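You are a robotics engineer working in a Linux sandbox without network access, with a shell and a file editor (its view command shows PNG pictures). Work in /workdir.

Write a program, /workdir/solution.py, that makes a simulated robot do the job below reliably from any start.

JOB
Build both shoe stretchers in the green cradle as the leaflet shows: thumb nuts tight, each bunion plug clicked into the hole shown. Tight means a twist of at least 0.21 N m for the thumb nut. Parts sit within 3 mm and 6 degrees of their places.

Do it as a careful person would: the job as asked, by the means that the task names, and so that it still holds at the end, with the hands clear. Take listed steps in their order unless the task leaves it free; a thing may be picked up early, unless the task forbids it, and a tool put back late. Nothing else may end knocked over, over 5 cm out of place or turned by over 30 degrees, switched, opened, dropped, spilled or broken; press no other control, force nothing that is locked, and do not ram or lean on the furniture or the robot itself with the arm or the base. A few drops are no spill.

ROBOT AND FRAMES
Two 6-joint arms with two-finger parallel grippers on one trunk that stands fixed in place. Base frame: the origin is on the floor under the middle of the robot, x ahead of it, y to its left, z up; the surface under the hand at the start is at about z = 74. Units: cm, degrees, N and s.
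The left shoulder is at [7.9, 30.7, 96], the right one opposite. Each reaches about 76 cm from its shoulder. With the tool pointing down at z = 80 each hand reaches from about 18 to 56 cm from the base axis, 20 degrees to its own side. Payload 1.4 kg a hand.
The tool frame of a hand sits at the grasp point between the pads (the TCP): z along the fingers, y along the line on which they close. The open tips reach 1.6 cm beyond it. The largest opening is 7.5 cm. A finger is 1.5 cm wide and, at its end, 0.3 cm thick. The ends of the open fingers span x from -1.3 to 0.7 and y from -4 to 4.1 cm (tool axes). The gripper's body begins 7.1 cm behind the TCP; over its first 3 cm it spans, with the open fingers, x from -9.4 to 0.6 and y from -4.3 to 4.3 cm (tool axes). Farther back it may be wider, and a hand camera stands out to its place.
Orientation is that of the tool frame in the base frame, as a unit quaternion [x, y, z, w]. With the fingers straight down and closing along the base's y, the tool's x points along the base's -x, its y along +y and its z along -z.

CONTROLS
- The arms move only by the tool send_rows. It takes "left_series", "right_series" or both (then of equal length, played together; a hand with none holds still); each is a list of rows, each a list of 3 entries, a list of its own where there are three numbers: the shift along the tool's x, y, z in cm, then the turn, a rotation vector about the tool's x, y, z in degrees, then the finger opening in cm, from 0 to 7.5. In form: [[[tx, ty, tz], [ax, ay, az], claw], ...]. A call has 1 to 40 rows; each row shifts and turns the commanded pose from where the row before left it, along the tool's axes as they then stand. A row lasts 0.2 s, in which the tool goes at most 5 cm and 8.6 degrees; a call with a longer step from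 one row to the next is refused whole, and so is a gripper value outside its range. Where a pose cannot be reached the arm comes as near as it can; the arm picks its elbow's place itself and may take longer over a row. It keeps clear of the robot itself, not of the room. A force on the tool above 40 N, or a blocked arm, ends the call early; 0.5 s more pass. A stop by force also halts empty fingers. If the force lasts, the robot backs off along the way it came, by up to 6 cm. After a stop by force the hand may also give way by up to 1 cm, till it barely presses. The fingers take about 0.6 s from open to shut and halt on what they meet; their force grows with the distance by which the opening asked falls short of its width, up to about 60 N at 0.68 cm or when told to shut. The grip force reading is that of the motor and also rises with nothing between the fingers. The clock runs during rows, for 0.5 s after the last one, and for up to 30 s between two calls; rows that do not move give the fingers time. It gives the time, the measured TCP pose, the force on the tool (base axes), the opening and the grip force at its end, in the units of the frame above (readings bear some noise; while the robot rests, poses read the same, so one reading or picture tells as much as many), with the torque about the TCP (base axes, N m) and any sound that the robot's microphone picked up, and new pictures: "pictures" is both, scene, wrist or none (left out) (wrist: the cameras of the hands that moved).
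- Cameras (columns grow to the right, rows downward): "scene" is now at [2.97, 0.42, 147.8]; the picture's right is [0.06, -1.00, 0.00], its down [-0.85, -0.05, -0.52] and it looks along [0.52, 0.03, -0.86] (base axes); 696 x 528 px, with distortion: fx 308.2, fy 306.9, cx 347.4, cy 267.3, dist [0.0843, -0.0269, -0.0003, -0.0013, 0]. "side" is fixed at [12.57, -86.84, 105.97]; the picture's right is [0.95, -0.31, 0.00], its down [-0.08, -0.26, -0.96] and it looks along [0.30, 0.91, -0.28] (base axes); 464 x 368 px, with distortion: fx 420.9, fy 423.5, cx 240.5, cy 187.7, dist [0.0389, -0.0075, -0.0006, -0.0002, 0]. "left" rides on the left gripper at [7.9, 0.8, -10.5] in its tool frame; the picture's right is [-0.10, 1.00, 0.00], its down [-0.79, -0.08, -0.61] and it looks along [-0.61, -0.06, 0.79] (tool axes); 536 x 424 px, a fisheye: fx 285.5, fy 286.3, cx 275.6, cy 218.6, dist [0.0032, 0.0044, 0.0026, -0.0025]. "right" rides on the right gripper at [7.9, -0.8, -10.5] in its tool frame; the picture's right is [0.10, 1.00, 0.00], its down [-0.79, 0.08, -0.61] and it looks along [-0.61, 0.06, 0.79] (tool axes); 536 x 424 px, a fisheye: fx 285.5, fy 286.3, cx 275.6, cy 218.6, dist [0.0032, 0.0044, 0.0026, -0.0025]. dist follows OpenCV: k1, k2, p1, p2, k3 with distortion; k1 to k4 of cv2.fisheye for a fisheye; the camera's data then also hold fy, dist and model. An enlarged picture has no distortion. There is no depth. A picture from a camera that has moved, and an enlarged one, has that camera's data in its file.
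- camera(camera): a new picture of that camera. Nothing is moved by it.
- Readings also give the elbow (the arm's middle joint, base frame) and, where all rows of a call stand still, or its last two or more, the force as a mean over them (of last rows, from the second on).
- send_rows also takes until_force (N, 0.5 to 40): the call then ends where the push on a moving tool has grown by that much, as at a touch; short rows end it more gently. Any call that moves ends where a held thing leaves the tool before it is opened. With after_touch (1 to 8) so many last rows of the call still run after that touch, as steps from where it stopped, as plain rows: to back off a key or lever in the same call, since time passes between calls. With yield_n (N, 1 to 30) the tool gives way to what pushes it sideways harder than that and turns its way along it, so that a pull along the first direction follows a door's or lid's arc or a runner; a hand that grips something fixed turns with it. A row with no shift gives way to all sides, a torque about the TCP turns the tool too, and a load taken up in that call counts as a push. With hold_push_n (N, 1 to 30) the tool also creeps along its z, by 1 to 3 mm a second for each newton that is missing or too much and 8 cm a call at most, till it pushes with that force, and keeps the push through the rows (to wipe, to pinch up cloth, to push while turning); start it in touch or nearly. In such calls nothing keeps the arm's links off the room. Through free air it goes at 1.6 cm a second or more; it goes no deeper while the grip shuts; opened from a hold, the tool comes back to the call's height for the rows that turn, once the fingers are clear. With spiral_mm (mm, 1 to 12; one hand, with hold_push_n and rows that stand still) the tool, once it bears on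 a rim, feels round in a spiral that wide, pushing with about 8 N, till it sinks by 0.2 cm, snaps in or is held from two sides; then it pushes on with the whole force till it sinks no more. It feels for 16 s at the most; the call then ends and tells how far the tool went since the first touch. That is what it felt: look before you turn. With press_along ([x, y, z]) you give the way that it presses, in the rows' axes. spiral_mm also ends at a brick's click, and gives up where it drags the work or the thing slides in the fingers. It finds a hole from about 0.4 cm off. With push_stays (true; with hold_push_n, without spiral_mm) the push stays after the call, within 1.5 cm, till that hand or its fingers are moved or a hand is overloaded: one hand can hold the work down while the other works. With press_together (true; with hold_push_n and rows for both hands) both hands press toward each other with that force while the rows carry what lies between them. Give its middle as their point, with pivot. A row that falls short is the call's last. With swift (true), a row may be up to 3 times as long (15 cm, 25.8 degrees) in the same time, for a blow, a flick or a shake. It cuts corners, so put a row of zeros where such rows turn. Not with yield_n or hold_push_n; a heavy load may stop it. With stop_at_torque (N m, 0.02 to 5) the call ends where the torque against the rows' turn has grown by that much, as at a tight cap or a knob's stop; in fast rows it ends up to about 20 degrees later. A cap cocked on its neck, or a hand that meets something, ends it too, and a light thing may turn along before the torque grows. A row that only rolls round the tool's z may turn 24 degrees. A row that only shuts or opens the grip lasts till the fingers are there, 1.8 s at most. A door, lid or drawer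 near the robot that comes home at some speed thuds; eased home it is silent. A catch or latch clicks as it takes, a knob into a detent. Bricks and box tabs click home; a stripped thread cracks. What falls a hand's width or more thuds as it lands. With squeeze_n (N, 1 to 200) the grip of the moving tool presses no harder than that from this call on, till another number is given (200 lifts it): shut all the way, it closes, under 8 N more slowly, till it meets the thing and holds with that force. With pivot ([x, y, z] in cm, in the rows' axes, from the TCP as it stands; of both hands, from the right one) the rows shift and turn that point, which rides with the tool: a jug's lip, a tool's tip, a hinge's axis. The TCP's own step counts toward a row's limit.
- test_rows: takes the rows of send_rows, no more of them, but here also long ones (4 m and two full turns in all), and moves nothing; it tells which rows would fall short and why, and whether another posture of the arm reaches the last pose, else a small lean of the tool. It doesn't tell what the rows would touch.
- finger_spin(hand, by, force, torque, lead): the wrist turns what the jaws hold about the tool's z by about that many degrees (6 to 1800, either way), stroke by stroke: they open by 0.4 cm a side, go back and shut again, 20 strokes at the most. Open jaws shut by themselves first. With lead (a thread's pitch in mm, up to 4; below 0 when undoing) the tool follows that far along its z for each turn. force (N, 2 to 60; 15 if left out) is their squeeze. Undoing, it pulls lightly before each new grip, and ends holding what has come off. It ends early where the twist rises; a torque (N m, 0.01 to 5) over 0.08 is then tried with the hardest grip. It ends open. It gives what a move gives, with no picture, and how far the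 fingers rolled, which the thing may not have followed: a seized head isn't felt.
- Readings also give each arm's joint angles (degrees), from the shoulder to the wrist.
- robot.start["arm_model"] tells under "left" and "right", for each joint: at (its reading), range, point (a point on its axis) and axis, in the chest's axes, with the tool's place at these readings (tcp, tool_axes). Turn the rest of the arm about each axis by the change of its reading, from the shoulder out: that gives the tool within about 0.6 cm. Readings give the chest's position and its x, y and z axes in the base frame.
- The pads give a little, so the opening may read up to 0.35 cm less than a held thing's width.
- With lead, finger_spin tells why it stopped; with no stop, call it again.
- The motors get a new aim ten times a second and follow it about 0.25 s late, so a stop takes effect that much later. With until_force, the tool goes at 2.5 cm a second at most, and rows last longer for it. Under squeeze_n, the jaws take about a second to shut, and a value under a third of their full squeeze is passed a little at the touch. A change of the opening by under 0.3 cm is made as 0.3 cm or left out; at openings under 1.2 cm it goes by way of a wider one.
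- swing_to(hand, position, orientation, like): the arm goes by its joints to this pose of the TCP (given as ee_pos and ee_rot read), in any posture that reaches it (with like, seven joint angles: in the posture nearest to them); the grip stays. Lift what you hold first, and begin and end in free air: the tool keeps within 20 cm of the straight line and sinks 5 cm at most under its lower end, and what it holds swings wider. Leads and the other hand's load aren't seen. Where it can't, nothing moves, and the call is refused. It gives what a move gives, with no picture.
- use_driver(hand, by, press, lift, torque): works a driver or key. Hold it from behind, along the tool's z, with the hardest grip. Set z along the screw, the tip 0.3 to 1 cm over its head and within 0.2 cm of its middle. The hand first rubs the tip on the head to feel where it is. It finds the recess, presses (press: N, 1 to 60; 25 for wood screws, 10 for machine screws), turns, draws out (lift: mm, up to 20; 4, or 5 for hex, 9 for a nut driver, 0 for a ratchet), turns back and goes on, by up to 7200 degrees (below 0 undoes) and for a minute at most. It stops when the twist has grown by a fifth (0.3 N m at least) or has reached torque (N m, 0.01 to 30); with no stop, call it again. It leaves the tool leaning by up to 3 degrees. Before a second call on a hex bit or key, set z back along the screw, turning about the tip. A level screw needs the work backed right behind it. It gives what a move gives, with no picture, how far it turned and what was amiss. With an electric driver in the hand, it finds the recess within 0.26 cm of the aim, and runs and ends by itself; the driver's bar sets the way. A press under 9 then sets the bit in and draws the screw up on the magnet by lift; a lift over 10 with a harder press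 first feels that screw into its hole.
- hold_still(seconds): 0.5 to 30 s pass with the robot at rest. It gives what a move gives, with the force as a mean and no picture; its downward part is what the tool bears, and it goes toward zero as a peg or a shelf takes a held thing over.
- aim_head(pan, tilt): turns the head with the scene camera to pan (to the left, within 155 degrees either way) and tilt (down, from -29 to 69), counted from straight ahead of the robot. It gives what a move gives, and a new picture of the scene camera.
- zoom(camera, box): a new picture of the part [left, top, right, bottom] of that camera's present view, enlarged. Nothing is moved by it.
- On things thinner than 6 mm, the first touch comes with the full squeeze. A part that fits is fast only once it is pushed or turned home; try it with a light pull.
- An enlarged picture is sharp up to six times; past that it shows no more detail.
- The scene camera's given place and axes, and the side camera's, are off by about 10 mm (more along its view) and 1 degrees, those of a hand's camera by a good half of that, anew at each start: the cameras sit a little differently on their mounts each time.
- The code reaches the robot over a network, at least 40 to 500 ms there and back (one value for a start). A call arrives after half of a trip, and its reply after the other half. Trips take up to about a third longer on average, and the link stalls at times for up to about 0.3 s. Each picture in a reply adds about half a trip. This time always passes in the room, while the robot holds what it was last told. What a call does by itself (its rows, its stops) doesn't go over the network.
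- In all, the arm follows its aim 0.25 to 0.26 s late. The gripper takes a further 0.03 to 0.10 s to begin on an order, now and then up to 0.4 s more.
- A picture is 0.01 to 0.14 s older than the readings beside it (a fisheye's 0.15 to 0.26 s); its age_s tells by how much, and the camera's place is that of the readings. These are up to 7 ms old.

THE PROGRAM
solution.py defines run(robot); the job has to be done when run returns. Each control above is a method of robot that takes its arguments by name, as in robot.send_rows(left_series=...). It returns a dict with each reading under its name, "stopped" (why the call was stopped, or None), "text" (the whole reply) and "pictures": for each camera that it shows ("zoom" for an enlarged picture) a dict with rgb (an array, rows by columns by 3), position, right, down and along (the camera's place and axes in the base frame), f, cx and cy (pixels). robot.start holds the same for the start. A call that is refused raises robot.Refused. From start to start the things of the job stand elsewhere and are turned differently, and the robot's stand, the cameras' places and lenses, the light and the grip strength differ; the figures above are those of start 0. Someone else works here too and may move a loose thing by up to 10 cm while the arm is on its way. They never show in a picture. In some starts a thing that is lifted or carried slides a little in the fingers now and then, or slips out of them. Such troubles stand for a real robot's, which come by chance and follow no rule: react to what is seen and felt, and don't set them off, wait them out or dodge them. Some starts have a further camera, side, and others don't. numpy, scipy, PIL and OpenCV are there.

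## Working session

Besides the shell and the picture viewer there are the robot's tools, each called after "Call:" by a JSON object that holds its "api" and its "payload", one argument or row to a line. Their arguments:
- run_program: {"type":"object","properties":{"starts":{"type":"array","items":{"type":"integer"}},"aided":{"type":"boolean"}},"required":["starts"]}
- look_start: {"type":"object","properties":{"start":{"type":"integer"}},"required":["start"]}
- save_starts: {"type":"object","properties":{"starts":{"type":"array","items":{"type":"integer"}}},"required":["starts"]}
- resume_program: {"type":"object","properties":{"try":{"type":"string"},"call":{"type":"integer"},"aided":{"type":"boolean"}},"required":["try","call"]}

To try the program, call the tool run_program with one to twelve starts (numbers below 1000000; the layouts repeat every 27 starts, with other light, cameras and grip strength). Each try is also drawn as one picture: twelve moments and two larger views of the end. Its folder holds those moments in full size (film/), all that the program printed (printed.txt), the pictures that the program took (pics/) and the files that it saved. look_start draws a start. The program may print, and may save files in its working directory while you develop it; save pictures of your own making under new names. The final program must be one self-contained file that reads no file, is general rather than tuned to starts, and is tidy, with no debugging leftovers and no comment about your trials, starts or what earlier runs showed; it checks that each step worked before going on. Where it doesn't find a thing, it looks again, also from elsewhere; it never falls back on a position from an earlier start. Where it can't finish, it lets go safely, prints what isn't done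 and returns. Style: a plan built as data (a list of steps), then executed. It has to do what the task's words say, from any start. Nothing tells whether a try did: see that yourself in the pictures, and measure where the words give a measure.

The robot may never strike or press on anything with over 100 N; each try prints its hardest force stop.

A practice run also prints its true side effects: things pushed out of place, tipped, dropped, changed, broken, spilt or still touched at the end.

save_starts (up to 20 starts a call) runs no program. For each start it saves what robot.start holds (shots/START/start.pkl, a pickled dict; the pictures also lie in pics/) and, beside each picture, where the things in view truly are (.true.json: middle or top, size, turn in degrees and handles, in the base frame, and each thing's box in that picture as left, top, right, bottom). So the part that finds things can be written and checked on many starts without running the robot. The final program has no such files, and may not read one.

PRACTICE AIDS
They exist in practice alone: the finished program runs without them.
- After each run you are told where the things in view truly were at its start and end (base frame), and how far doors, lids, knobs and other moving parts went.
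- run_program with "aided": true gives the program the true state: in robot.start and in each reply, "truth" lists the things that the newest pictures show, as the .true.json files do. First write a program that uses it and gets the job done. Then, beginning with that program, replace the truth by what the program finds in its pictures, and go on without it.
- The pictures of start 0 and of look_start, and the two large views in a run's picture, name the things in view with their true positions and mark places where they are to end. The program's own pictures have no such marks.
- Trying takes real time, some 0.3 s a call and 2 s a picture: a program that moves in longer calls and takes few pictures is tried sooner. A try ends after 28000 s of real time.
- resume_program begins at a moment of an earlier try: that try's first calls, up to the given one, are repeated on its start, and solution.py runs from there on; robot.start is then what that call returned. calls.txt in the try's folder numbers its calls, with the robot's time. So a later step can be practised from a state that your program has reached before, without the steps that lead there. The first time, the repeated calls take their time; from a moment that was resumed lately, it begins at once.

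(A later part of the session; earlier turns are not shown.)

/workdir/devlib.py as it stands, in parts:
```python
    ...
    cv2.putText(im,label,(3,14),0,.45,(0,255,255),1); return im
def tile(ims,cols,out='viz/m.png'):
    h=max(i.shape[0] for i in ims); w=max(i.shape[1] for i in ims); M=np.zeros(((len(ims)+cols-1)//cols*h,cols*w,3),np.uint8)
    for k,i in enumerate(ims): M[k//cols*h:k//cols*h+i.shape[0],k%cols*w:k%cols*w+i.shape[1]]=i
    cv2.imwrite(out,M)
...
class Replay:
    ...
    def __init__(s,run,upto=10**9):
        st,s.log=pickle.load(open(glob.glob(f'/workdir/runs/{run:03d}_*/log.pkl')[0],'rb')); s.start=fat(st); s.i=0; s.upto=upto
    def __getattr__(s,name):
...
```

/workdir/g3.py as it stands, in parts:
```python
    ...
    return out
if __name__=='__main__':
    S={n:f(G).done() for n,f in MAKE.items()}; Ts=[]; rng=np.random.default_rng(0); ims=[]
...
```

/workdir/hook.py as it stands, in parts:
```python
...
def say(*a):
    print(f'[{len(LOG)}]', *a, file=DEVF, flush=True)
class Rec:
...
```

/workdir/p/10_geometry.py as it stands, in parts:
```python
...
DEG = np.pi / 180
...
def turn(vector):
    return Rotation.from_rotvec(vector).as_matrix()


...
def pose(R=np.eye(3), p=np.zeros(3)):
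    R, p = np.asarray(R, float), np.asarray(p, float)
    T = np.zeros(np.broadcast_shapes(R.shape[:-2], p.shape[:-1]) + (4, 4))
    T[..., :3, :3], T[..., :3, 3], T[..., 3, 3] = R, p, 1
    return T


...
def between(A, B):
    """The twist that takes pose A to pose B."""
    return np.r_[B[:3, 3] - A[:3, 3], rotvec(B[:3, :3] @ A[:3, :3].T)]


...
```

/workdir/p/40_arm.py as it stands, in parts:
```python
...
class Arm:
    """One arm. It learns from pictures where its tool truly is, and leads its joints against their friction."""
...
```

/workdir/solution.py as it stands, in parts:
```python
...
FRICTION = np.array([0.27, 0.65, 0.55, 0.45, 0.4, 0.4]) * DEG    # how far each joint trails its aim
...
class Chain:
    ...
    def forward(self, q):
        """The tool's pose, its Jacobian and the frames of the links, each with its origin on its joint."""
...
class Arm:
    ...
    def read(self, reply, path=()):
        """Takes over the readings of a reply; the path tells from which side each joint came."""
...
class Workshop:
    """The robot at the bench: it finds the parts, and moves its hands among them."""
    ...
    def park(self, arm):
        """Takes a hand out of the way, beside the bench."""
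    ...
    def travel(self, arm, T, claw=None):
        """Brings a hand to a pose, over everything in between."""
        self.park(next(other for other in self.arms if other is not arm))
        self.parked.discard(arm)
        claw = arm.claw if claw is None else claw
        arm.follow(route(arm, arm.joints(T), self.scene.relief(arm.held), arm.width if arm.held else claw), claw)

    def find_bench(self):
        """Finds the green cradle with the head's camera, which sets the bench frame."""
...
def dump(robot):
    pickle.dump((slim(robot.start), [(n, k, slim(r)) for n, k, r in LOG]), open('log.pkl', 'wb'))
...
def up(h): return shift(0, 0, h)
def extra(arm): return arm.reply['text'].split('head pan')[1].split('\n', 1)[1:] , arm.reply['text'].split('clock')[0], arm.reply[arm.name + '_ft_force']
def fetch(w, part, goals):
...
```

View /workdir/runs/010_start0/film.png

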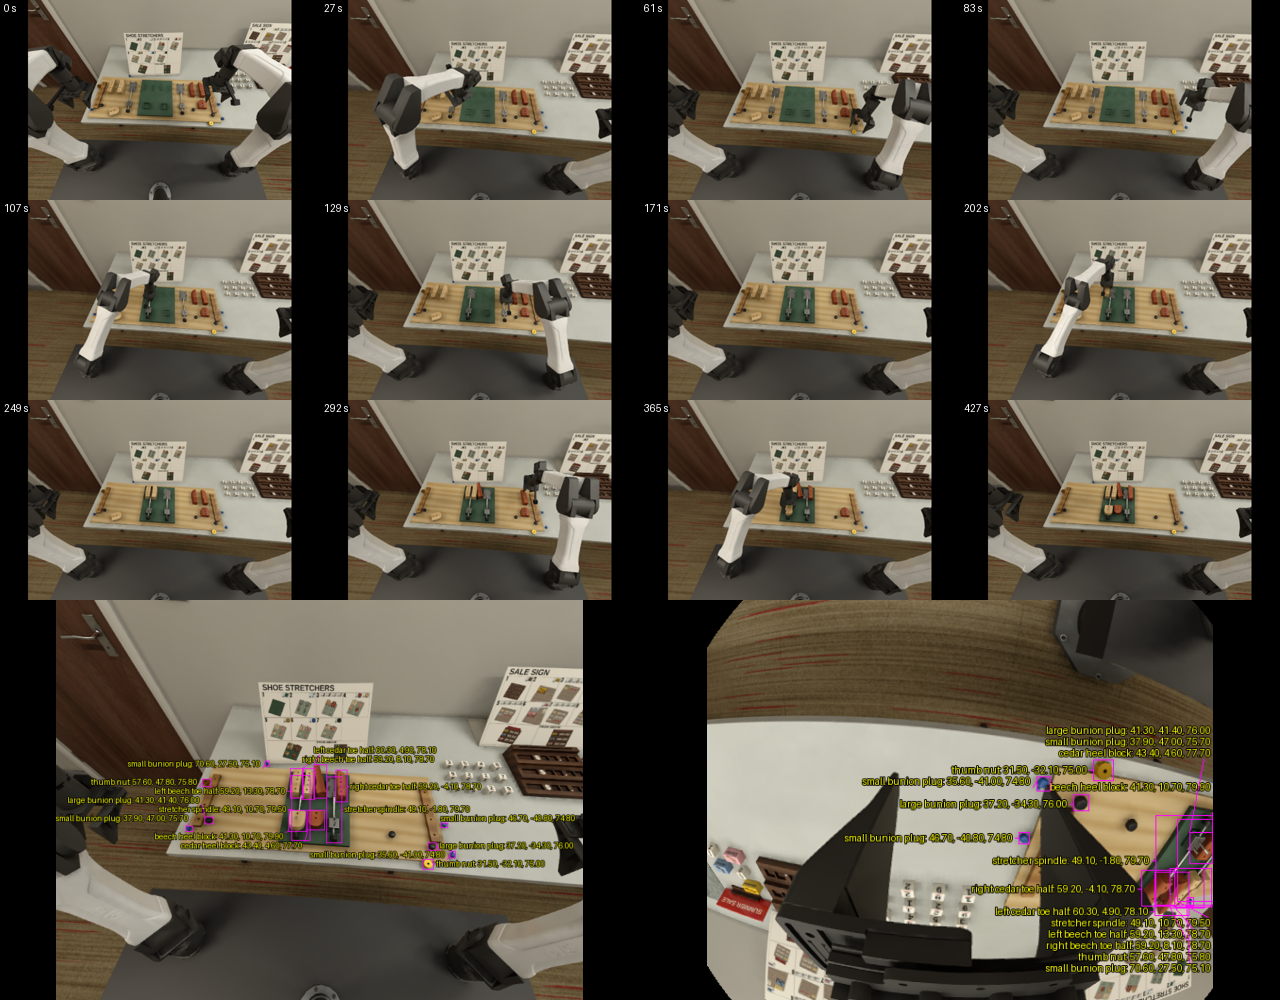

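```bash
cd /workdir; cat > rj.py <<'EOF'
# replay a run with its own solution.py and record aims
import sys,glob,os,pickle,cv2,numpy as np
run=int(sys.argv[1]); d=glob.glob(f'/workdir/runs/{run:03d}_*')[0]
src=open('/workdir/devlib.py').read(); exec(src[src.index('def fat'):src.index('WANTED')])
os.makedirs('/tmp/rp',exist_ok=True); os.chdir('/tmp/rp')
G={'__name__':'sol'}; exec(compile(open(d+'/solution.py').read(),'sol','exec'),G)
A=G['Arm']; _send=A.send; _reset=A.reset; OUT=[]
def send(s,aims,claw=None,path=(),**o):
    q0=s.q.copy(); a0=s.aim.copy(); r=_send(s,aims,claw,path,**o)
    OUT.append(dict(i=len(G['LOG']),arm=s.name,q0=q0,a0=a0,aims=np.array(aims),q=s.q.copy(),opt=o,held=s.held is not None,stopped=r,bias=s.bias.copy(),fr=s.friction.copy(),J=s.chain.forward(s.q)[1],F=s.reply[s.name+'_ft_force'],M=s.reply[s.name+'_wrist_torque'])); return r
def reset(s,q=None):
    q0=s.q.copy(); _reset(s,q)
    OUT.append(dict(i=len(G['LOG']),arm=s.name,q0=q0,a0=q0,aims=np.array([s.aim]),q=s.q.copy(),opt={'reset':1},held=s.held is not None,stopped=None,bias=s.bias.copy(),fr=s.friction.copy(),J=s.chain.forward(s.q)[1],F=s.reply[s.name+'_ft_force'],M=s.reply[s.name+'_wrist_torque']))
A.send=send; A.reset=reset; G['dump']=lambda r:None; cv2.imwrite=lambda *a:None
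try: G['run'](Replay(run))
except EndOfLog as e: print('end',e)
pickle.dump(OUT,open(f'/workdir/aims{run}.pkl','wb')); print(len(OUT))
EOF
python rj.py 10; python - <<'EOF'
import pickle,numpy as np
np.set_printoptions(precision=2,suppress=True,linewidth=220,floatmode='fixed',sign=' ')
D=np.pi/180
for o in pickle.load(open('/workdir/aims10.pkl','rb')):
    if 50<o['i']<68 or 114<o['i']<137 or 187<o['i']<210:
        print(o['i'],len(o['aims']),'dAim',(o['aims'][-1]-o['a0'])/D,'dq',(o['q']-o['q0'])/D,'lag',(o['aims'][-1]-o['q'])/D)
EOF
```

```text
end 94: send_rows logged, camera asked
55
51 4 dAim [ 15.52   8.19 -11.16   5.93   2.70  15.59] dq [ 15.64   6.49 -10.97   5.74   2.33  15.99] lag [ 0.14  0.37 -1.35  0.86  0.33  0.02]
53 3 dAim [ 0.00  1.02  2.92 -4.62  0.33 -1.50] dq [ 0.19  1.27  0.81 -2.73  0.43 -0.96] lag [-0.05  0.13  0.76 -1.03  0.24 -0.52]
55 1 dAim [-0.76 -1.30  0.13 -0.60  0.19  0.83] dq [-0.28 -0.23  0.27 -0.23  0.08  0.14] lag [-0.53 -0.95  0.62 -1.40  0.35  0.18]
56 1 dAim [-0.05 -0.18 -1.93 -0.38  0.07  0.06] dq [-0.23 -0.12 -0.59 -0.85  0.08  0.18] lag [-0.35 -1.00 -0.72 -0.93  0.34  0.05]
57 1 dAim [ 1.03 -0.13  1.96  1.96  0.00 -0.87] dq [ 0.41  0.12  0.50  0.99  0.14 -0.33] lag [ 0.27 -1.25  0.74  0.04  0.20 -0.49]
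58 1 dAim [ 0.00 -0.12  0.00 -1.81 -0.93  0.84] dq [ 0.00 -0.05  0.23 -1.03 -0.53  0.28] lag [ 0.27 -1.32  0.52 -0.74 -0.20  0.07]
59 1 dAim [ 0.00 -0.14 -1.73  1.52  0.98  0.00] dq [ 0.09 -0.11 -0.12  0.42  0.57 -0.09] lag [ 0.18 -1.34 -1.09  0.37  0.21  0.16]
60 1 dAim [ 0.00  0.00  0.00 -1.46  0.00  0.00] dq [ 0.07  0.04 -0.24 -0.39  0.12  0.02] lag [ 0.11 -1.38 -0.85 -0.70  0.09  0.15]
61 1 dAim [-1.04 -0.08  1.73  1.58 -0.85  0.00] dq [-0.39 -0.06  0.56  0.79 -0.49  0.03] lag [-0.54 -1.40  0.31  0.10 -0.28  0.12]
62 1 dAim [ 0.00  0.00 -1.94 -1.32  0.00 -0.80] dq [-0.20 -0.08 -0.78 -0.66 -0.18 -0.22] lag [-0.34 -1.32 -0.85 -0.56 -0.10 -0.47]
64 1 dAim [ 1.09 -0.25  2.21 -0.19  1.12 -0.07] dq [ 0.39 -0.24  1.16 -0.69  0.68 -0.17] lag [ 0.36 -1.34  0.19 -0.06  0.35 -0.36]
65 1 dAim [ 0.00  0.00  0.00  0.57 -1.00  0.00] dq [ 0.18 -0.08  0.21  0.18 -0.21 -0.01] lag [ 0.18 -1.25 -0.02  0.33 -0.44 -0.35]
66 1 dAim [ 0.00  0.00  0.00 -0.89  1.10  0.00] dq [ 0.07  0.00  0.01 -0.41  0.40 -0.21] lag [ 0.11 -1.26 -0.02 -0.14  0.26 -0.14]
```

```bash
cd /workdir; cat > rj.py <<'EOF'
# reconstruct commanded joint aims of a run from its rows
exec(open('/workdir/devlib.py').read())
np.set_printoptions(precision=2,suppress=True,linewidth=220,floatmode='fixed',sign=' ')
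def aims_of(run):
    r=Replay(run); arms={n:Arm(r,n) for n in ('left','right')}; cmd={}; aim={}; OUT=[]
    for i,(n,k,rep) in enumerate(r.log):
        if isinstance(rep,tuple): continue
        for h,a in arms.items():
            if h+'_ee_pos' not in rep: continue
            q0=a.q.copy(); a0=aim.get(h); a.read(rep); path=[]
            def solve(T,q):
                for _ in range(6):
                    U,J,_=a.chain.forward(q); q=q+np.linalg.solve(J,between(U,T))
                return q
            if n=='swing_to' and k['hand']==h:
                cmd[h]=pose(Rotation.from_quat(k['orientation']).as_matrix(),k['position']); aim[h]=solve(cmd[h],a.q); path=[aim[h]]
            elif n=='send_rows' and h+'_series' in k and cmd.get(h) is not None:
                for t,w,c in k[h+'_series']:
                    cmd[h]=cmd[h]@pose(turn(np.array(w)*DEG),t); aim[h]=solve(cmd[h],aim[h]); path.append(aim[h])
                if rep['stopped'] or 'hold_push_n' in k: cmd[h]=None
            if h in aim: OUT.append(dict(i=i+1,name=n,arm=h,q0=q0,a0=a0 if a0 is not None else q0,aim=aim[h],path=np.array(path),q=a.q.copy(),t=rep['clock'],F=rep[h+'_ft_force'],M=rep[h+'_wrist_torque'],valid=cmd.get(h) is not None,J=a.chain.forward(a.q)[1]))
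    return OUT
EOF
python - <<'EOF'
exec(open('/workdir/rj.py').read())
O=aims_of(10)
for o in O:
    if o['arm']=='left' and (8<o['i']<17 or 42<o['i']<52 or 73<o['i']<80 or 114<o['i']<138):
        print(o['i'],o['name'][:4],f"{o['t']:6.1f}",len(o['path']),'dAim',(o['aim']-o['a0'])/DEG,'dq',(o['q']-o['q0'])/DEG,'lag',(o['aim']-o['q'])/DEG)
EOF
```

```text
10 send   35.6 36 dAim [-41.12  16.12 -24.53   1.24 -29.51 112.72] dq [-40.49  15.78 -22.94   0.44 -28.59 111.51] lag [-0.28  0.84 -0.90  0.22 -0.30  0.69]
12 send   40.1 17 dAim [  7.74 -15.05  30.35  -6.78  19.65 -99.33] dq [  7.36 -13.21  28.80  -5.98  19.02 -97.81] lag [ 0.09 -1.00  0.65 -0.58  0.34 -0.83]
14 send   44.3 16 dAim [-47.94 -10.17 -12.94  26.30 -20.39  44.23] dq [-47.32 -10.72 -11.58  25.45 -19.51  43.21] lag [-0.53 -0.45 -0.72  0.27 -0.55  0.19]
15 send   47.4 0 dAim [ 0.00  0.00  0.00  0.00  0.00  0.00] dq [-0.06 -0.01 -0.02 -0.03  0.02  0.03] lag [-0.47 -0.44 -0.70  0.30 -0.57  0.16]
43 send   89.7 13 dAim [ 56.93  33.35  -9.33 -36.99   1.78  55.47] dq [ 56.58  32.22  -9.29 -36.36   1.24  55.56] lag [ 0.02  0.88 -0.43 -0.34  0.08  0.04]
45 send   91.1 2 dAim [-1.26  1.57  4.01 -4.16 -1.11 -1.26] dq [-0.87  1.93  2.83 -4.00 -0.56 -0.75] lag [-0.37  0.52  0.76 -0.50 -0.47 -0.48]
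46 send   92.3 3 dAim [ 1.05  2.51  1.45 -4.16  0.92  1.18] dq [ 0.42  2.01  1.81 -3.94  0.28  0.39] lag [ 0.26  1.02  0.40 -0.73  0.17  0.31]
48 send   94.6 6 dAim [ 0.00 -0.00 -0.00  0.00  0.00  0.00] dq [-0.05 -0.04  0.05 -0.12  0.16 -0.19] lag [ 0.31  1.06  0.35 -0.61  0.01  0.50]
49 send   96.0 4 dAim [-0.00 -6.50 -3.91  8.59  0.00 -0.00] dq [ 0.06 -4.11 -2.40  7.32  0.05  0.08] lag [ 0.26 -1.33 -1.16  0.67 -0.04  0.42]
51 send   97.8 4 dAim [ 15.52   8.19 -11.16   5.93   2.70  15.59] dq [ 15.64   6.49 -10.97   5.74   2.33  15.99] lag [ 0.14  0.37 -1.35  0.86  0.33  0.02]
74 send  118.0 4 dAim [-0.74 -4.75 -4.67  8.24 -0.00 -0.59] dq [-0.30 -4.16 -4.25  7.51  0.08 -0.22] lag [-0.33 -0.98 -0.72  0.51 -0.35 -0.25]
76 send  122.4 17 dAim [-71.74 -35.22  21.37  29.16  -5.12 -70.58] dq [-71.79 -35.75  20.37  29.49  -4.99 -70.74] lag [-0.28 -0.44  0.27  0.18 -0.48 -0.10]
77 send  126.0 0 dAim [ 0.00  0.00  0.00  0.00  0.00  0.00] dq [-0.09 -0.00  0.02  0.00 -0.01  0.02] lag [-0.20 -0.44  0.26  0.17 -0.47 -0.11]
79 send  127.4 0 dAim [ 0.00  0.00  0.00  0.00  0.00  0.00] dq [-0.00 -0.01  0.01  0.01 -0.00  0.00] lag [-0.19 -0.43  0.25  0.17 -0.47 -0.11]
115 send  184.3 10 dAim [ 29.34   9.79 -22.34  14.78  10.63  27.57] dq [ 29.24   7.69 -21.29  14.03  10.33  27.33] lag [ 0.23  0.66 -1.11  0.61  0.35  0.23]
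117 send  185.8 3 dAim [-1.20  1.73 -0.14 -2.41 -0.92  0.23] dq [-0.52  1.81 -1.03 -1.04 -0.34  0.11] lag [-0.45  0.58 -0.23 -0.76 -0.23  0.35]
119 send  186.9 1 dAim [-0.05 -1.44  1.38 -0.45 -0.10 -0.00] dq [-0.31  0.21  0.50 -0.52 -0.40 -0.05] lag [-0.19 -1.06  0.66 -0.69  0.06  0.39]
120 send  187.8 1 dAim [-0.00  0.00 -0.00  0.00 -0.62  0.00] dq [ 0.05  0.01  0.40 -0.31  0.06  0.13] lag [-0.23 -1.08  0.26 -0.39 -0.61  0.26]
121 send  188.7 1 dAim [ 1.11 -0.34  0.00  0.96  1.28 -0.73] dq [ 0.59 -0.61  0.93  0.24  0.47 -0.08] lag [ 0.28 -0.81 -0.67  0.34  0.20 -0.39]
122 send  189.5 1 dAim [-1.01  1.60 -0.64 -1.22 -0.94  0.00] dq [-0.36 -0.10 -0.21 -0.61 -0.58 -0.19] lag [-0.37  0.90 -1.09 -0.26 -0.16 -0.20]
123 send  190.3 1 dAim [ 0.00 -0.00  0.00 -0.25  0.75  0.00] dq [-0.05  0.80 -0.71 -0.79  0.21 -0.01] lag [-0.31  0.10 -0.38  0.28  0.38 -0.19]
124 send  191.2 1 dAim [ 1.04 -1.51 -0.00  1.70  0.26  0.72] dq [ 0.41 -0.19 -0.40  1.98  0.37  0.31] lag [ 0.32 -1.21  0.01 -0.00  0.28  0.22]
125 send  192.0 1 dAim [ 0.00 -0.40  1.23 -1.03 -0.82 -0.81] dq [ 0.01 -0.08  0.39 -0.19 -0.50 -0.27] lag [ 0.31 -1.53  0.85 -0.84 -0.04 -0.32]
126 send  192.8 1 dAim [ 0.00 -0.33  0.22 -0.52  0.81  0.79] dq [ 0.08 -0.28  0.37 -0.41  0.38  0.37] lag [ 0.23 -1.59  0.69 -0.95  0.39  0.10]
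128 send  193.9 1 dAim [-1.11 -0.45  0.62 -0.64  0.00 -0.00] dq [-0.38 -0.26  0.41 -0.50  0.23  0.01] lag [-0.49 -1.78  0.90 -1.10  0.16  0.10]
129 send  194.7 1 dAim [-0.05 -0.18  0.13 -0.16 -0.62 -0.68] dq [-0.13 -0.87  1.34 -0.95 -0.23 -0.10] lag [-0.42 -1.09 -0.31 -0.31 -0.23 -0.48]
130 send  195.6 1 dAim [ 0.00  0.00 -0.00 -0.37 -0.18  0.00] dq [-0.13 -0.12 -0.64 -0.24 -0.15 -0.02] lag [-0.29 -0.98  0.33 -0.44 -0.26 -0.46]
131 send  196.5 1 dAim [ 1.15  2.48 -1.84  1.81  0.81  0.00] dq [ 0.46  0.61 -0.58  0.91  0.28 -0.16] lag [ 0.41  0.89 -0.94  0.45  0.27 -0.29]
132 send  197.3 1 dAim [ 0.01  0.16  1.37  0.06 -0.79  0.71] dq [ 0.16  0.76 -0.03  0.37 -0.22  0.29] lag [ 0.25  0.29  0.46  0.15 -0.30  0.13]
133 send  198.1 1 dAim [-1.21 -2.37  0.41 -1.11 -0.03 -0.00] dq [-0.45 -0.48  0.42 -0.19 -0.07 -0.05] lag [-0.51 -1.61  0.45 -0.77 -0.26  0.19]
134 send  198.9 1 dAim [-0.00 -0.20 -1.51 -0.22 -0.00 -0.80] dq [-0.23 -0.83 -0.53 -0.70 -0.12 -0.14] lag [-0.28 -0.98 -0.54 -0.29 -0.14 -0.47]
135 send  199.8 1 dAim [ 1.20  2.18  1.46  1.22  0.78 -0.00] dq [ 0.54  0.67  0.65  0.64  0.39 -0.23] lag [ 0.38  0.54  0.27  0.29  0.25 -0.25]
137 send  201.9 6 dAim [ 0.09  0.23  2.00 -3.28 -0.83  0.83] dq [ 0.10  0.27  0.38 -0.63 -0.04  0.05] lag [ 0.37  0.50  1.88 -2.36 -0.54  0.52]
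```

```bash
cd /workdir; python - <<'EOF'
exec(open('/workdir/rj.py').read())
O=[o for o in aims_of(10) if o['valid']]
import matplotlib; matplotlib.use('Agg'); import matplotlib.pyplot as plt
fig,ax=plt.subplots(2,6,figsize=(20,7))
for r,h in enumerate(('left','right')):
    S=[o for o in O if o['arm']==h]
    tau=np.array([o['J'].T@np.r_[np.array(o['F'])/100,o['M']] for o in S]); lag=np.array([(o['aim']-o['q'])/DEG for o in S]); n=np.array([len(o['path']) for o in S])
    for j in range(6):
        ax[r,j].scatter(lag[:,j],tau[:,j],c=np.minimum(n,4),s=8); k=np.polyfit(lag[:,j],tau[:,j],1); ax[r,j].set_title(f'{h} j{j+1} {k[0]:.2f} {k[1]:.2f}')
    if h=='left':
        for o,t,l in zip(S,tau,lag):
            if 116<o['i']<136: print(o['i'],'lag',l,'tau',t)
plt.tight_layout(); plt.savefig('viz/m.png',dpi=70)
EOF
```

```text
Traceback (most recent call last):
  File "<stdin>", line 3, in <module>
ModuleNotFoundError: No module named 'matplotlib'
```

View /workdir/viz/m.png

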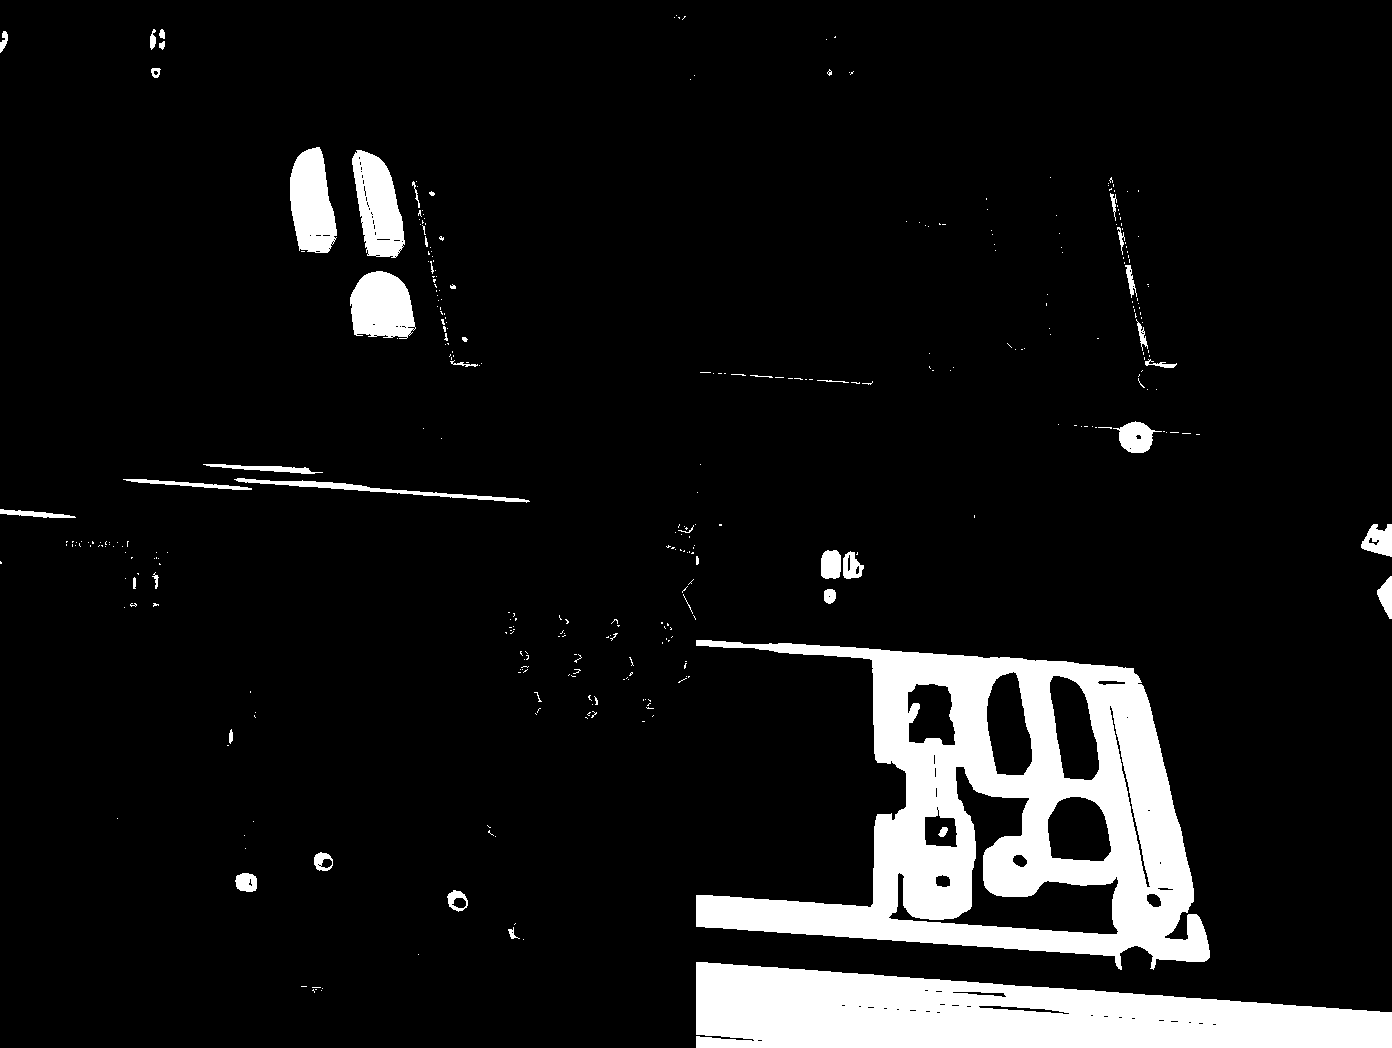

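```bash
cd /workdir; python - <<'EOF'
exec(open('/workdir/rj.py').read())
O=[o for o in aims_of(10) if o['valid']]
for r,h in enumerate(('left','right')):
    S=[o for o in O if o['arm']==h and o['name']=='send_rows' and len(o['path'])]
    tau=np.array([o['J'].T@np.r_[np.array(o['F'])/100,o['M']] for o in S]); lag=np.array([(o['aim']-o['q'])/DEG for o in S]); n=np.array([len(o['path']) for o in S])
    for j in range(6):
        k=np.polyfit(lag[:,j],tau[:,j],1); print(h,j,k,np.corrcoef(lag[:,j],tau[:,j])[0,1].round(2),np.std(tau[:,j]-np.polyval(k,lag[:,j])).round(2))
    if h=='left':
        for o,t,l in zip(S,tau,lag):
            if 116<o['i']<136: print(o['i'],'lag',l,'tau',t)
EOF
```

```text
left 0 [-0.74 -0.02] -0.59 0.35
left 1 [-0.34  0.04] -0.22 1.32
left 2 [-1.59  0.15] -0.61 1.51
left 3 [ 0.83  0.22] 0.3 1.44
left 4 [ 0.01  0.01] 0.01 0.16
left 5 [-0.07 -0.01] -0.18 0.12
117 lag [-0.45  0.58 -0.23 -0.76 -0.23  0.35] tau [ 0.39  0.41  1.05  1.12 -0.11 -0.06]
119 lag [-0.19 -1.06  0.66 -0.69  0.06  0.39] tau [ 0.73 -0.93 -2.50 -2.64 -0.17  0.17]
120 lag [-0.23 -1.08  0.26 -0.39 -0.61  0.26] tau [ 0.25 -0.89 -1.71 -1.63 -0.03  0.06]
121 lag [ 0.28 -0.81 -0.67  0.34  0.20 -0.39] tau [-0.57  0.93  1.13  0.83  0.14 -0.07]
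122 lag [-0.37  0.90 -1.09 -0.26 -0.16 -0.20] tau [ 0.22  2.25  3.22  2.71 -0.07 -0.06]
123 lag [-0.31  0.10 -0.38  0.28  0.38 -0.19] tau [ 0.38 -0.69 -0.83 -0.62 -0.12  0.03]
124 lag [ 0.32 -1.21  0.01 -0.00  0.28  0.22] tau [-0.04  0.32 -0.36 -0.69 -0.02 -0.00]
125 lag [ 0.31 -1.53  0.85 -0.84 -0.04 -0.32] tau [-0.68 -1.52 -2.17 -1.81  0.21  0.04]
126 lag [ 0.23 -1.59  0.69 -0.95  0.39  0.10] tau [ 0.07  0.44  0.26  0.05 -0.03  0.01]
128 lag [-0.49 -1.78  0.90 -1.10  0.16  0.10] tau [ 1.01 -0.26 -1.76 -2.05 -0.32  0.14]
129 lag [-0.42 -1.09 -0.31 -0.31 -0.23 -0.48] tau [ 0.29  0.23 -0.95 -1.31 -0.09  0.11]
130 lag [-0.29 -0.98  0.33 -0.44 -0.26 -0.46] tau [ 0.42 -1.14 -3.34 -3.48 -0.06  0.23]
131 lag [ 0.41  0.89 -0.94  0.45  0.27 -0.29] tau [-0.05  3.39  4.77  3.93  0.00 -0.23]
132 lag [ 0.25  0.29  0.46  0.15 -0.30  0.13] tau [-0.72 -1.03 -0.19  0.41  0.16 -0.07]
133 lag [-0.51 -1.61  0.45 -0.77 -0.26  0.19] tau [ 0.80 -1.34 -3.14 -3.13 -0.23  0.26]
134 lag [-0.28 -0.98 -0.54 -0.29 -0.14 -0.47] tau [ 0.37  2.71  3.40  2.64 -0.09 -0.10]
135 lag [ 0.38  0.54  0.27  0.29  0.25 -0.25] tau [-0.58  1.05  2.19  2.09  0.12 -0.15]
right 0 [-0.50  0.05] -0.53 0.33
right 1 [-0.22  0.27] -0.18 1.29
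right 2 [-1.37 -0.07] -0.54 1.59
right 3 [ 0.94  0.16] 0.32 1.45
right 4 [-0.05  0.00] -0.12 0.13
right 5 [-0.15  0.01] -0.37 0.15
```

```bash
cd /workdir; cat > e3.py <<'EOF'
def run(robot):
    robot = Rec(robot); rng = np.random.default_rng(1)
    try:
        w = Workshop(robot)
        for a in w.arms: w.park(a)
        w.find_bench()
        for a, p, lean in ((w.arms[0], (8.4, 8.8, 12), 20), (w.arms[1], (8, -3.6, 12), 40), (w.arms[1], (-9, -6, 14), 0)):
            w.travel(a, pose(turn(-lean * DEG * Y) @ np.diag([-1., 1, -1]), p))
            base = a.aim.copy()
            for j in range(6):
                for d in (1.5, -1.5):
                    a.send([base + np.eye(6)[j] * d * DEG])
                    a.send([a.aim]); a.send([a.aim] * 3)
            for k in range(40):
                step = rng.choice([-1, 1], 6) * (rng.uniform(0.03, 0.5, 6) * DEG + FRICTION)
                step += np.clip(base - a.q, -DEG, DEG) * 0.1
                goal = a.q + step
                a.send([goal] if k % 2 else np.linspace(a.aim, goal, 5)[1:])
                a.send([a.aim] * 2)
    except Exception:
        say(traceback.format_exc()); print(traceback.format_exc()[-600:])
    dump(robot)
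EOF
cat p/[0-9]*.py hook.py e3.py > solution.py
```

```text
(no output)
```

Call:
{"api": "run_program", "payload": {
  "starts": [0],
  "aided": true
}}

```text
start 0: the program ran to its end; ended at 29 s after 23 calls; force stops 1, the hardest at 40 N; side effects: none; picture: runs/011_start0/film.png
truly, at the start (base frame, cm): stretcher spindle middle [50.0, 23.0, 78.1], turned 0.0 degrees; left beech toe half middle [58.1, 38.9, 76.7], turned 0.0 degrees; right beech toe half middle [58.1, 31.2, 76.7], turned 0.0 degrees; beech heel block middle [37.1, 31.6, 76.3], turned 113.0 degrees; stretcher spindle middle [50.0, -14.0, 78.1], turned 0.0 degrees; left cedar toe half middle [58.1, -22.1, 76.7], turned 0.0 degrees; right cedar toe half middle [58.1, -29.8, 76.7], turned 0.0 degrees; cedar heel block middle [44.9, -28.2, 76.3], turned 180.0 degrees; thumb nut middle [57.6, 47.8, 75.8], turned -92.0 degrees; thumb nut middle [31.5, -32.1, 75.0], turned -165.0 degrees; small bunion plug middle [70.6, 27.5, 75.1], turned -8.0 degrees; small bunion plug middle [37.9, 46.9, 75.7], turned -17.0 degrees; small bunion plug middle [46.7, -40.8, 74.8], turned -131.0 degrees; small bunion plug middle [35.6, -41.0, 74.8], turned -109.0 degrees; large bunion plug middle [41.3, 41.4, 76.0], turned -60.0 degrees; large bunion plug middle [37.2, -34.3, 76.0], turned 93.0 degrees
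truly, at the end (base frame, cm): stretcher spindle middle [50.0, 23.0, 78.1], turned 0.0 degrees; left beech toe half middle [58.1, 38.9, 76.7], turned 0.0 degrees; right beech toe half middle [58.1, 31.2, 76.7], turned 0.0 degrees; beech heel block middle [37.1, 31.6, 76.3], turned 113.0 degrees; stretcher spindle middle [50.0, -14.0, 78.1], turned 0.0 degrees; left cedar toe half middle [58.1, -22.1, 76.7], turned 0.0 degrees; right cedar toe half middle [58.1, -29.8, 76.7], turned 0.0 degrees; cedar heel block middle [44.9, -28.2, 76.3], turned 180.0 degrees; thumb nut middle [57.6, 47.8, 75.8], turned -92.0 degrees; thumb nut middle [31.5, -32.1, 75.0], turned -165.0 degrees; small bunion plug middle [70.6, 27.5, 75.1], turned -8.0 degrees; small bunion plug middle [37.9, 46.9, 75.7], turned -17.0 degrees; small bunion plug middle [46.7, -40.8, 74.8], turned -131.0 degrees; small bunion plug middle [35.6, -41.0, 74.8], turned -109.0 degrees; large bunion plug middle [41.3, 41.4, 76.0], turned -60.0 degrees; large bunion plug middle [37.2, -34.3, 76.0], turned 93.0 degrees
Traceback (most recent call last):
  File "solution.py", line 1371, in run
    a.send([a.aim]); a.send([a.aim] * 3)
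                     ~~~~~~^^^^^^^^^^^^^
  File "solution.py", line 649, in send
    rows, T = [], self.chain.forward(self.aim)[0]
                  ~~~~~~~~~~~~~~~~~~^^^^^^^^^^
  File "solution.py", line 518, in forward
    for R, point in zip(turn(self.axes * (q - self.q0)[:, None]), self.points):
                                          ~~^~~~~~~~~
TypeError: unsupported operand type(s) for -: 'NoneType' and 'float'
```

```bash
cd /workdir; python - <<'EOF'
exec(open('/workdir/rj.py').read())
O=aims_of(11)
S=[o for o in O if o['arm']=='left' and len(o['path'])]
for o in S[3:70]:
    print(o['i'],len(o['path']),'dAim',(o['aim']-o['a0'])/DEG,'dq',(o['q']-o['q0'])/DEG,'lag',(o['aim']-o['q'])/DEG)
EOF
```

```text
7 1 dAim [ 1.50 -0.00  0.00 -0.00  0.00  0.00] dq [ 1.51  1.39 -0.23  1.96  0.25  0.10] lag [ 0.32 -0.22 -1.02 -0.48  0.13  0.17]
8 1 dAim [ 0.00  0.00 -0.00  0.00  0.00  0.00] dq [ 0.03  0.06 -3.11  0.42 -0.02 -0.05] lag [ 0.29 -0.29  2.09 -0.90  0.16  0.22]
9 3 dAim [ 0.00 -0.00  0.00 -0.00  0.00  0.00] dq [ 0.01  0.15  2.74  0.32  0.03 -0.03] lag [ 0.28 -0.44 -0.65 -1.22  0.12  0.24]
10 1 dAim [-3.00  0.00 -0.00  0.00 -0.00 -0.00] dq [-2.39  1.10 -1.59 -0.48 -0.01 -0.05] lag [-0.33 -1.54  0.94 -0.74  0.13  0.29]
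11 1 dAim [ 0.00 -0.00  0.00 -0.00  0.00 -0.00] dq [-0.07 -1.06  0.96 -0.92 -0.03  0.00] lag [-0.26 -0.48 -0.02  0.17  0.16  0.29]
12 3 dAim [-0.00  0.00 -0.00  0.00  0.00 -0.00] dq [-0.01 -0.04 -0.18  0.09  0.00 -0.01] lag [-0.25 -0.44  0.15  0.08  0.16  0.30]
13 1 dAim [ 1.50  1.50  0.00 -0.00  0.00  0.00] dq [ 0.79  0.68 -0.80  0.40  0.01  0.26] lag [ 0.46  0.38  0.96 -0.31  0.15  0.04]
14 1 dAim [-0.00  0.00 -0.00 -0.00 -0.00  0.00] dq [-0.01  0.38 -0.01  0.11 -0.01  0.01] lag [ 0.48 -0.00  0.97 -0.42  0.16  0.03]
15 3 dAim [-0.00  0.00 -0.00  0.00  0.00 -0.00] dq [ 0.03  0.01  0.01  0.00  0.01  0.01] lag [ 0.45 -0.01  0.96 -0.42  0.15  0.02]
16 1 dAim [ 0.00 -3.00 -0.00  0.00  0.00 -0.00] dq [ 0.24 -1.02 -0.87  0.78  0.13  0.07] lag [ 0.21 -1.98  1.83 -1.20  0.02 -0.05]
17 1 dAim [ 0.00 -0.00 -0.00  0.00  0.00  0.00] dq [-0.01 -0.18  0.07 -0.07 -0.03 -0.01] lag [ 0.22 -1.81  1.76 -1.13  0.05 -0.04]
18 3 dAim [-0.00 -0.00  0.00 -0.00  0.00 -0.00] dq [ 0.01  0.00 -0.00 -0.00 -0.00  0.00] lag [ 0.21 -1.81  1.76 -1.12  0.05 -0.05]
19 1 dAim [ 0.00  1.50  1.50  0.00  0.00 -0.00] dq [ 0.01  0.49  2.68 -1.12  0.04  0.06] lag [ 0.20 -0.80  0.58 -0.00  0.02 -0.10]
20 1 dAim [ 0.00  0.00 -0.00 -0.00  0.00  0.00] dq [-0.00 -0.08  0.53 -0.07 -0.05 -0.04] lag [ 0.21 -0.72  0.05  0.07  0.07 -0.06]
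21 3 dAim [-0.00 -0.00  0.00 -0.00 -0.00 -0.00] dq [ 0.01  0.01  0.00 -0.01 -0.00  0.00] lag [ 0.20 -0.73  0.05  0.08  0.07 -0.06]
22 1 dAim [-0.00 -0.00 -3.00 -0.00  0.00  0.00] dq [ 0.05 -0.50 -5.00  0.40  0.05 -0.01] lag [ 0.15 -0.23  2.05 -0.32  0.01 -0.06]
23 1 dAim [ 0.00  0.00 -0.00  0.00  0.00  0.00] dq [-0.05  2.15  3.37  2.20 -0.05 -0.03] lag [ 0.20 -2.38 -1.32 -2.53  0.06 -0.02]
```

```bash
cd /workdir; python - <<'EOF'
exec(open('/workdir/rj.py').read())
r=Replay(11)
for i,(n,k,rep) in enumerate(r.log):
    print(i+1,n,rep['clock'],rep['left_ee_pos'],rep['left_joint angles'],rep['left_ft_force'],rep['left_elbow'],rep['stopped'])
print(r.log[8][2]['text'][:300]); print(r.log[8][1])
a=Arm(r,'left'); print(a.chain.limits/DEG, a.chain.zero/DEG,a.chain.links)
EOF
```

```text
1 swing_to 0.9 [29.58, 40.81, 96.33] [-20.8, 6.4, 0.0, 101.7, 72.1, 90.6, -20.8] [-0.6, -0.2, -0.1] [10.61, 31.68, 122.19] None
2 send_rows 3.7 [23.93, 53.98, 97.93] [-47.1, 12.6, 0.0, 90.8, 77.2, 89.9, -47.0] [-3.6, -4.4, -3.7] [11.29, 35.71, 121.8] None
3 swing_to 4.5 [23.93, 53.99, 97.94] [-47.1, 12.6, 0.0, 90.8, 77.1, 89.9, -47.0] [-1.9, -4.4, -3.0] [11.29, 35.71, 121.8] None
4 send_rows 7.4 [23.93, 54.01, 97.95] [-47.1, 12.6, 0.0, 90.7, 77.1, 89.9, -47.0] [-2.6, -3.2, -2.2] [11.29, 35.71, 121.8] None
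5 aim_head 8.5 [23.93, 54.02, 97.95] [-47.1, 12.6, 0.0, 90.7, 77.1, 89.9, -47.0] [-3.1, -3.5, -1.4] [11.29, 35.71, 121.8] None
6 send_rows 12.9 [59.28, 14.23, 87.22] [17.0, 65.0, 0.0, 29.5, 64.3, 95.8, 16.0] [-12.4, 3.3, -1.9] [30.79, 22.38, 107.09] None
7 send_rows 13.7 [57.97, 13.21, 85.91] [18.5, 66.4, 0.0, 29.3, 66.3, 96.0, 16.2] [-7.9, 3.2, -1.9] [30.8, 21.71, 106.61] None
8 send_rows 14.5 [58.81, 12.89, 87.4] [18.5, 66.5, 0.0, 26.2, 66.7, 96.0, 16.1] [-10.1, 2.7, 0.3] [30.9, 21.68, 106.49] None
9 send_rows 15.7 [57.75, 13.25, 85.86] [18.5, 66.6, 0.0, 28.9, 67.0, 96.0, 16.1] [-31.0, 11.2, -7.7] [30.9, 21.68, 106.49] None
10 send_rows 16.5 [58.94, 15.26, 85.66] [16.1, 67.7, 0.0, 27.3, 66.5, 96.0, 16.0] [11.9, -3.5, 1.2] [31.4, 22.7, 106.0] None
11 send_rows 17.3 [59.19, 15.26, 86.23] [16.1, 66.7, 0.0, 28.3, 65.6, 96.0, 16.0] [-11.0, 2.3, -1.9] [31.2, 22.71, 106.49] None
12 send_rows 18.5 [59.23, 15.25, 86.34] [16.0, 66.6, 0.0, 28.1, 65.7, 96.0, 16.0] [-8.5, 1.2, -2.0] [31.2, 22.71, 106.49] None
13 send_rows 19.3 [59.01, 14.51, 86.08] [16.8, 67.3, 0.0, 27.3, 66.1, 96.0, 16.3] [-11.6, 4.4, -0.7] [31.19, 22.42, 106.18] None
14 send_rows 20.1 [58.91, 14.55, 85.73] [16.8, 67.7, 0.0, 27.3, 66.2, 96.0, 16.3] [-10.2, 4.1, -0.9] [31.32, 22.3, 106.0] None
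15 send_rows 21.4 [58.9, 14.54, 85.72] [16.9, 67.7, 0.0, 27.3, 66.2, 96.0, 16.3] [-9.6, 4.2, -0.9] [31.32, 22.3, 106.0] None
16 send_rows 22.2 [58.98, 14.3, 87.04] [17.1, 66.6, 0.0, 26.4, 67.0, 96.1, 16.4] [11.2, -2.6, 0.6] [31.1, 22.29, 106.5] None
17 send_rows 23.0 [59.01, 14.3, 87.19] [17.1, 66.5, 0.0, 26.5, 66.9, 96.1, 16.4] [8.8, -2.0, 1.2] [31.1, 22.29, 106.5] None
18 send_rows 24.2 [59.01, 14.29, 87.19] [17.1, 66.5, 0.0, 26.5, 66.9, 96.1, 16.4] [9.5, -2.3, 0.7] [31.1, 22.29, 106.5] None
19 send_rows 25.1 [58.5, 14.43, 85.47] [17.1, 67.0, 0.0, 29.2, 65.8, 96.1, 16.4] [6.5, -0.4, 1.3] [31.1, 22.32, 106.32] None
20 send_rows 25.9 [58.34, 14.48, 85.28] [17.1, 66.9, 0.0, 29.7, 65.7, 96.1, 16.4] [8.7, -2.4, 0.5] [31.1, 22.32, 106.32] None
21 send_rows 27.1 [58.34, 14.47, 85.27] [17.1, 66.9, 0.0, 29.7, 65.7, 96.1, 16.4] [8.7, -2.5, 1.3] [31.1, 22.32, 106.32] None
22 send_rows 27.9 [59.89, 13.95, 88.25] [17.1, 66.4, 0.0, 24.7, 66.1, 96.1, 16.4] [-12.8, 3.8, -0.6] [30.99, 22.29, 106.59] None
23 send_rows 29.1 [57.56, 14.71, 84.44] [17.1, 68.6, 0.0, 28.1, 68.3, 96.1, 16.3] [8.6, -2.5, -0.7] [31.39, 22.2, 105.69] stopped in row 1 (left hand): the force on the tool passed its limit at 40 N (the readings are from after the stop); the commanded pose is now the measured one
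clock: 15.7
left_ee_pos: [57.75, 13.25, 85.86]
left_ee_rot: [0.013, 0.987, 0.005, 0.16]
left_ft_force: [-31.0, 11.2, -7.7]
left_mean force: [-24.48, 8.92, -5.45]
left_wrist_torque: [-0.05, -0.07, -0.02]
left_gripper_width: 7.5
left_finger_force: 0.1
left_joint angles: [18.5, 66.6, 0.0, 28.9, 67.0, 9
{'left_series': [[[0.0, 0.0, 0.0], [0.0, 0.0, 0.0], 7.5], [[0.0, 0.0, 0.0], [0.0, 0.0, 0.0], 7.5], [[0.0, 0.0, 0.0], [0.0, 0.0, 0.0], 7.5]]}
[[-148.00  173.00]
 [ -88.00  118.00]
 [   2.00  175.00]
 [ -88.00   88.00]
 [   2.00  178.00]
 [-118.00  118.00]] [-0.00 90.02 13.73 76.25 90.00 -0.00] (np.float64(26.403158901919287), np.float64(25.22912998896315))
```

```bash
cd /workdir; cat > e3.py <<'EOF'
def run(robot):
    robot = Rec(robot); rng = np.random.default_rng(1)
    try:
        w = Workshop(robot)
        for a in w.arms: w.park(a)
        w.find_bench()
        for a, bend, lean in [(w.arms[0], b, 30) for b in (80, 60, 45, 35, 27)] + [(w.arms[1], b, 10) for b in (70, 40, 30)]:
            R = turn(-20 * a.side * DEG * Z) @ turn(-lean * DEG * Y) @ np.diag([-1., 1, -1])
            Ts = pose(R, np.array([(x, 12 * a.side, 14) for x in np.arange(-25, 25, 0.2)]))
            T = Ts[np.argmin(np.abs(a.chain.solve(Ts)[:, 2] - a.chain.zero[2] - bend * DEG))]
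            w.travel(a, T); say(a.name, bend, T[:3, 3], a.q / DEG)
            base = a.aim.copy()
            for k in range(24):
                step = rng.choice([-1, 1], 6) * (rng.uniform(0.03, 0.5, 6) * DEG + FRICTION)
                goal = a.q + step + np.clip(base - a.q, -DEG, DEG) * 0.1
                if a.send([goal] if k % 2 else np.linspace(a.aim, goal, 5)[1:]) or a.send([a.aim] * 2): a.reset()
    except Exception:
        say(traceback.format_exc()); print(traceback.format_exc()[-600:])
    dump(robot)
EOF
cat p/[0-9]*.py hook.py e3.py > solution.py
```

```text
(no output)
```

Call:
{"api": "run_program", "payload": {
  "starts": [0],
  "aided": true
}}

```text
start 0: the program ran to its end; ended at 439 s after 398 calls; force stops 2, the hardest at 40 N; side effects: none; picture: runs/012_start0/film.png
truly, at the start (base frame, cm): stretcher spindle middle [50.0, 23.0, 78.1], turned 0.0 degrees; left beech toe half middle [58.1, 38.9, 76.7], turned 0.0 degrees; right beech toe half middle [58.1, 31.2, 76.7], turned 0.0 degrees; beech heel block middle [37.1, 31.6, 76.3], turned 113.0 degrees; stretcher spindle middle [50.0, -14.0, 78.1], turned 0.0 degrees; left cedar toe half middle [58.1, -22.1, 76.7], turned 0.0 degrees; right cedar toe half middle [58.1, -29.8, 76.7], turned 0.0 degrees; cedar heel block middle [44.9, -28.2, 76.3], turned 180.0 degrees; thumb nut middle [57.6, 47.8, 75.8], turned -92.0 degrees; thumb nut middle [31.5, -32.1, 75.0], turned -165.0 degrees; small bunion plug middle [70.6, 27.5, 75.1], turned -8.0 degrees; small bunion plug middle [37.9, 46.9, 75.7], turned -17.0 degrees; small bunion plug middle [46.7, -40.8, 74.8], turned -131.0 degrees; small bunion plug middle [35.6, -41.0, 74.8], turned -109.0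 degrees; large bunion plug middle [41.3, 41.4, 76.0], turned -60.0 degrees; large bunion plug middle [37.2, -34.3, 76.0], turned 93.0 degrees
truly, at the end (base frame, cm): stretcher spindle middle [50.0, 23.0, 78.1], turned 0.0 degrees; left beech toe half middle [58.1, 38.9, 76.7], turned 0.0 degrees; right beech toe half middle [58.1, 31.2, 76.7], turned 0.0 degrees; beech heel block middle [37.1, 31.6, 76.3], turned 113.0 degrees; stretcher spindle middle [50.0, -14.0, 78.1], turned 0.0 degrees; left cedar toe half middle [58.1, -22.1, 76.7], turned 0.0 degrees; right cedar toe half middle [58.1, -29.8, 76.7], turned 0.0 degrees; cedar heel block middle [44.9, -28.2, 76.3], turned 180.0 degrees; thumb nut middle [57.6, 47.8, 75.8], turned -92.0 degrees; thumb nut middle [31.5, -32.1, 75.0], turned -165.0 degrees; small bunion plug middle [70.6, 27.5, 75.1], turned -8.0 degrees; small bunion plug middle [37.9, 46.9, 75.7], turned -17.0 degrees; small bunion plug middle [46.7, -40.8, 74.8], turned -131.0 degrees; small bunion plug middle [35.6, -41.0, 74.8], turned -109.0 degrees; large bunion plug middle [41.3, 41.4, 76.0], turned -60.0 degrees; large bunion plug middle [37.2, -34.3, 76.0], turned 93.0 degrees
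```

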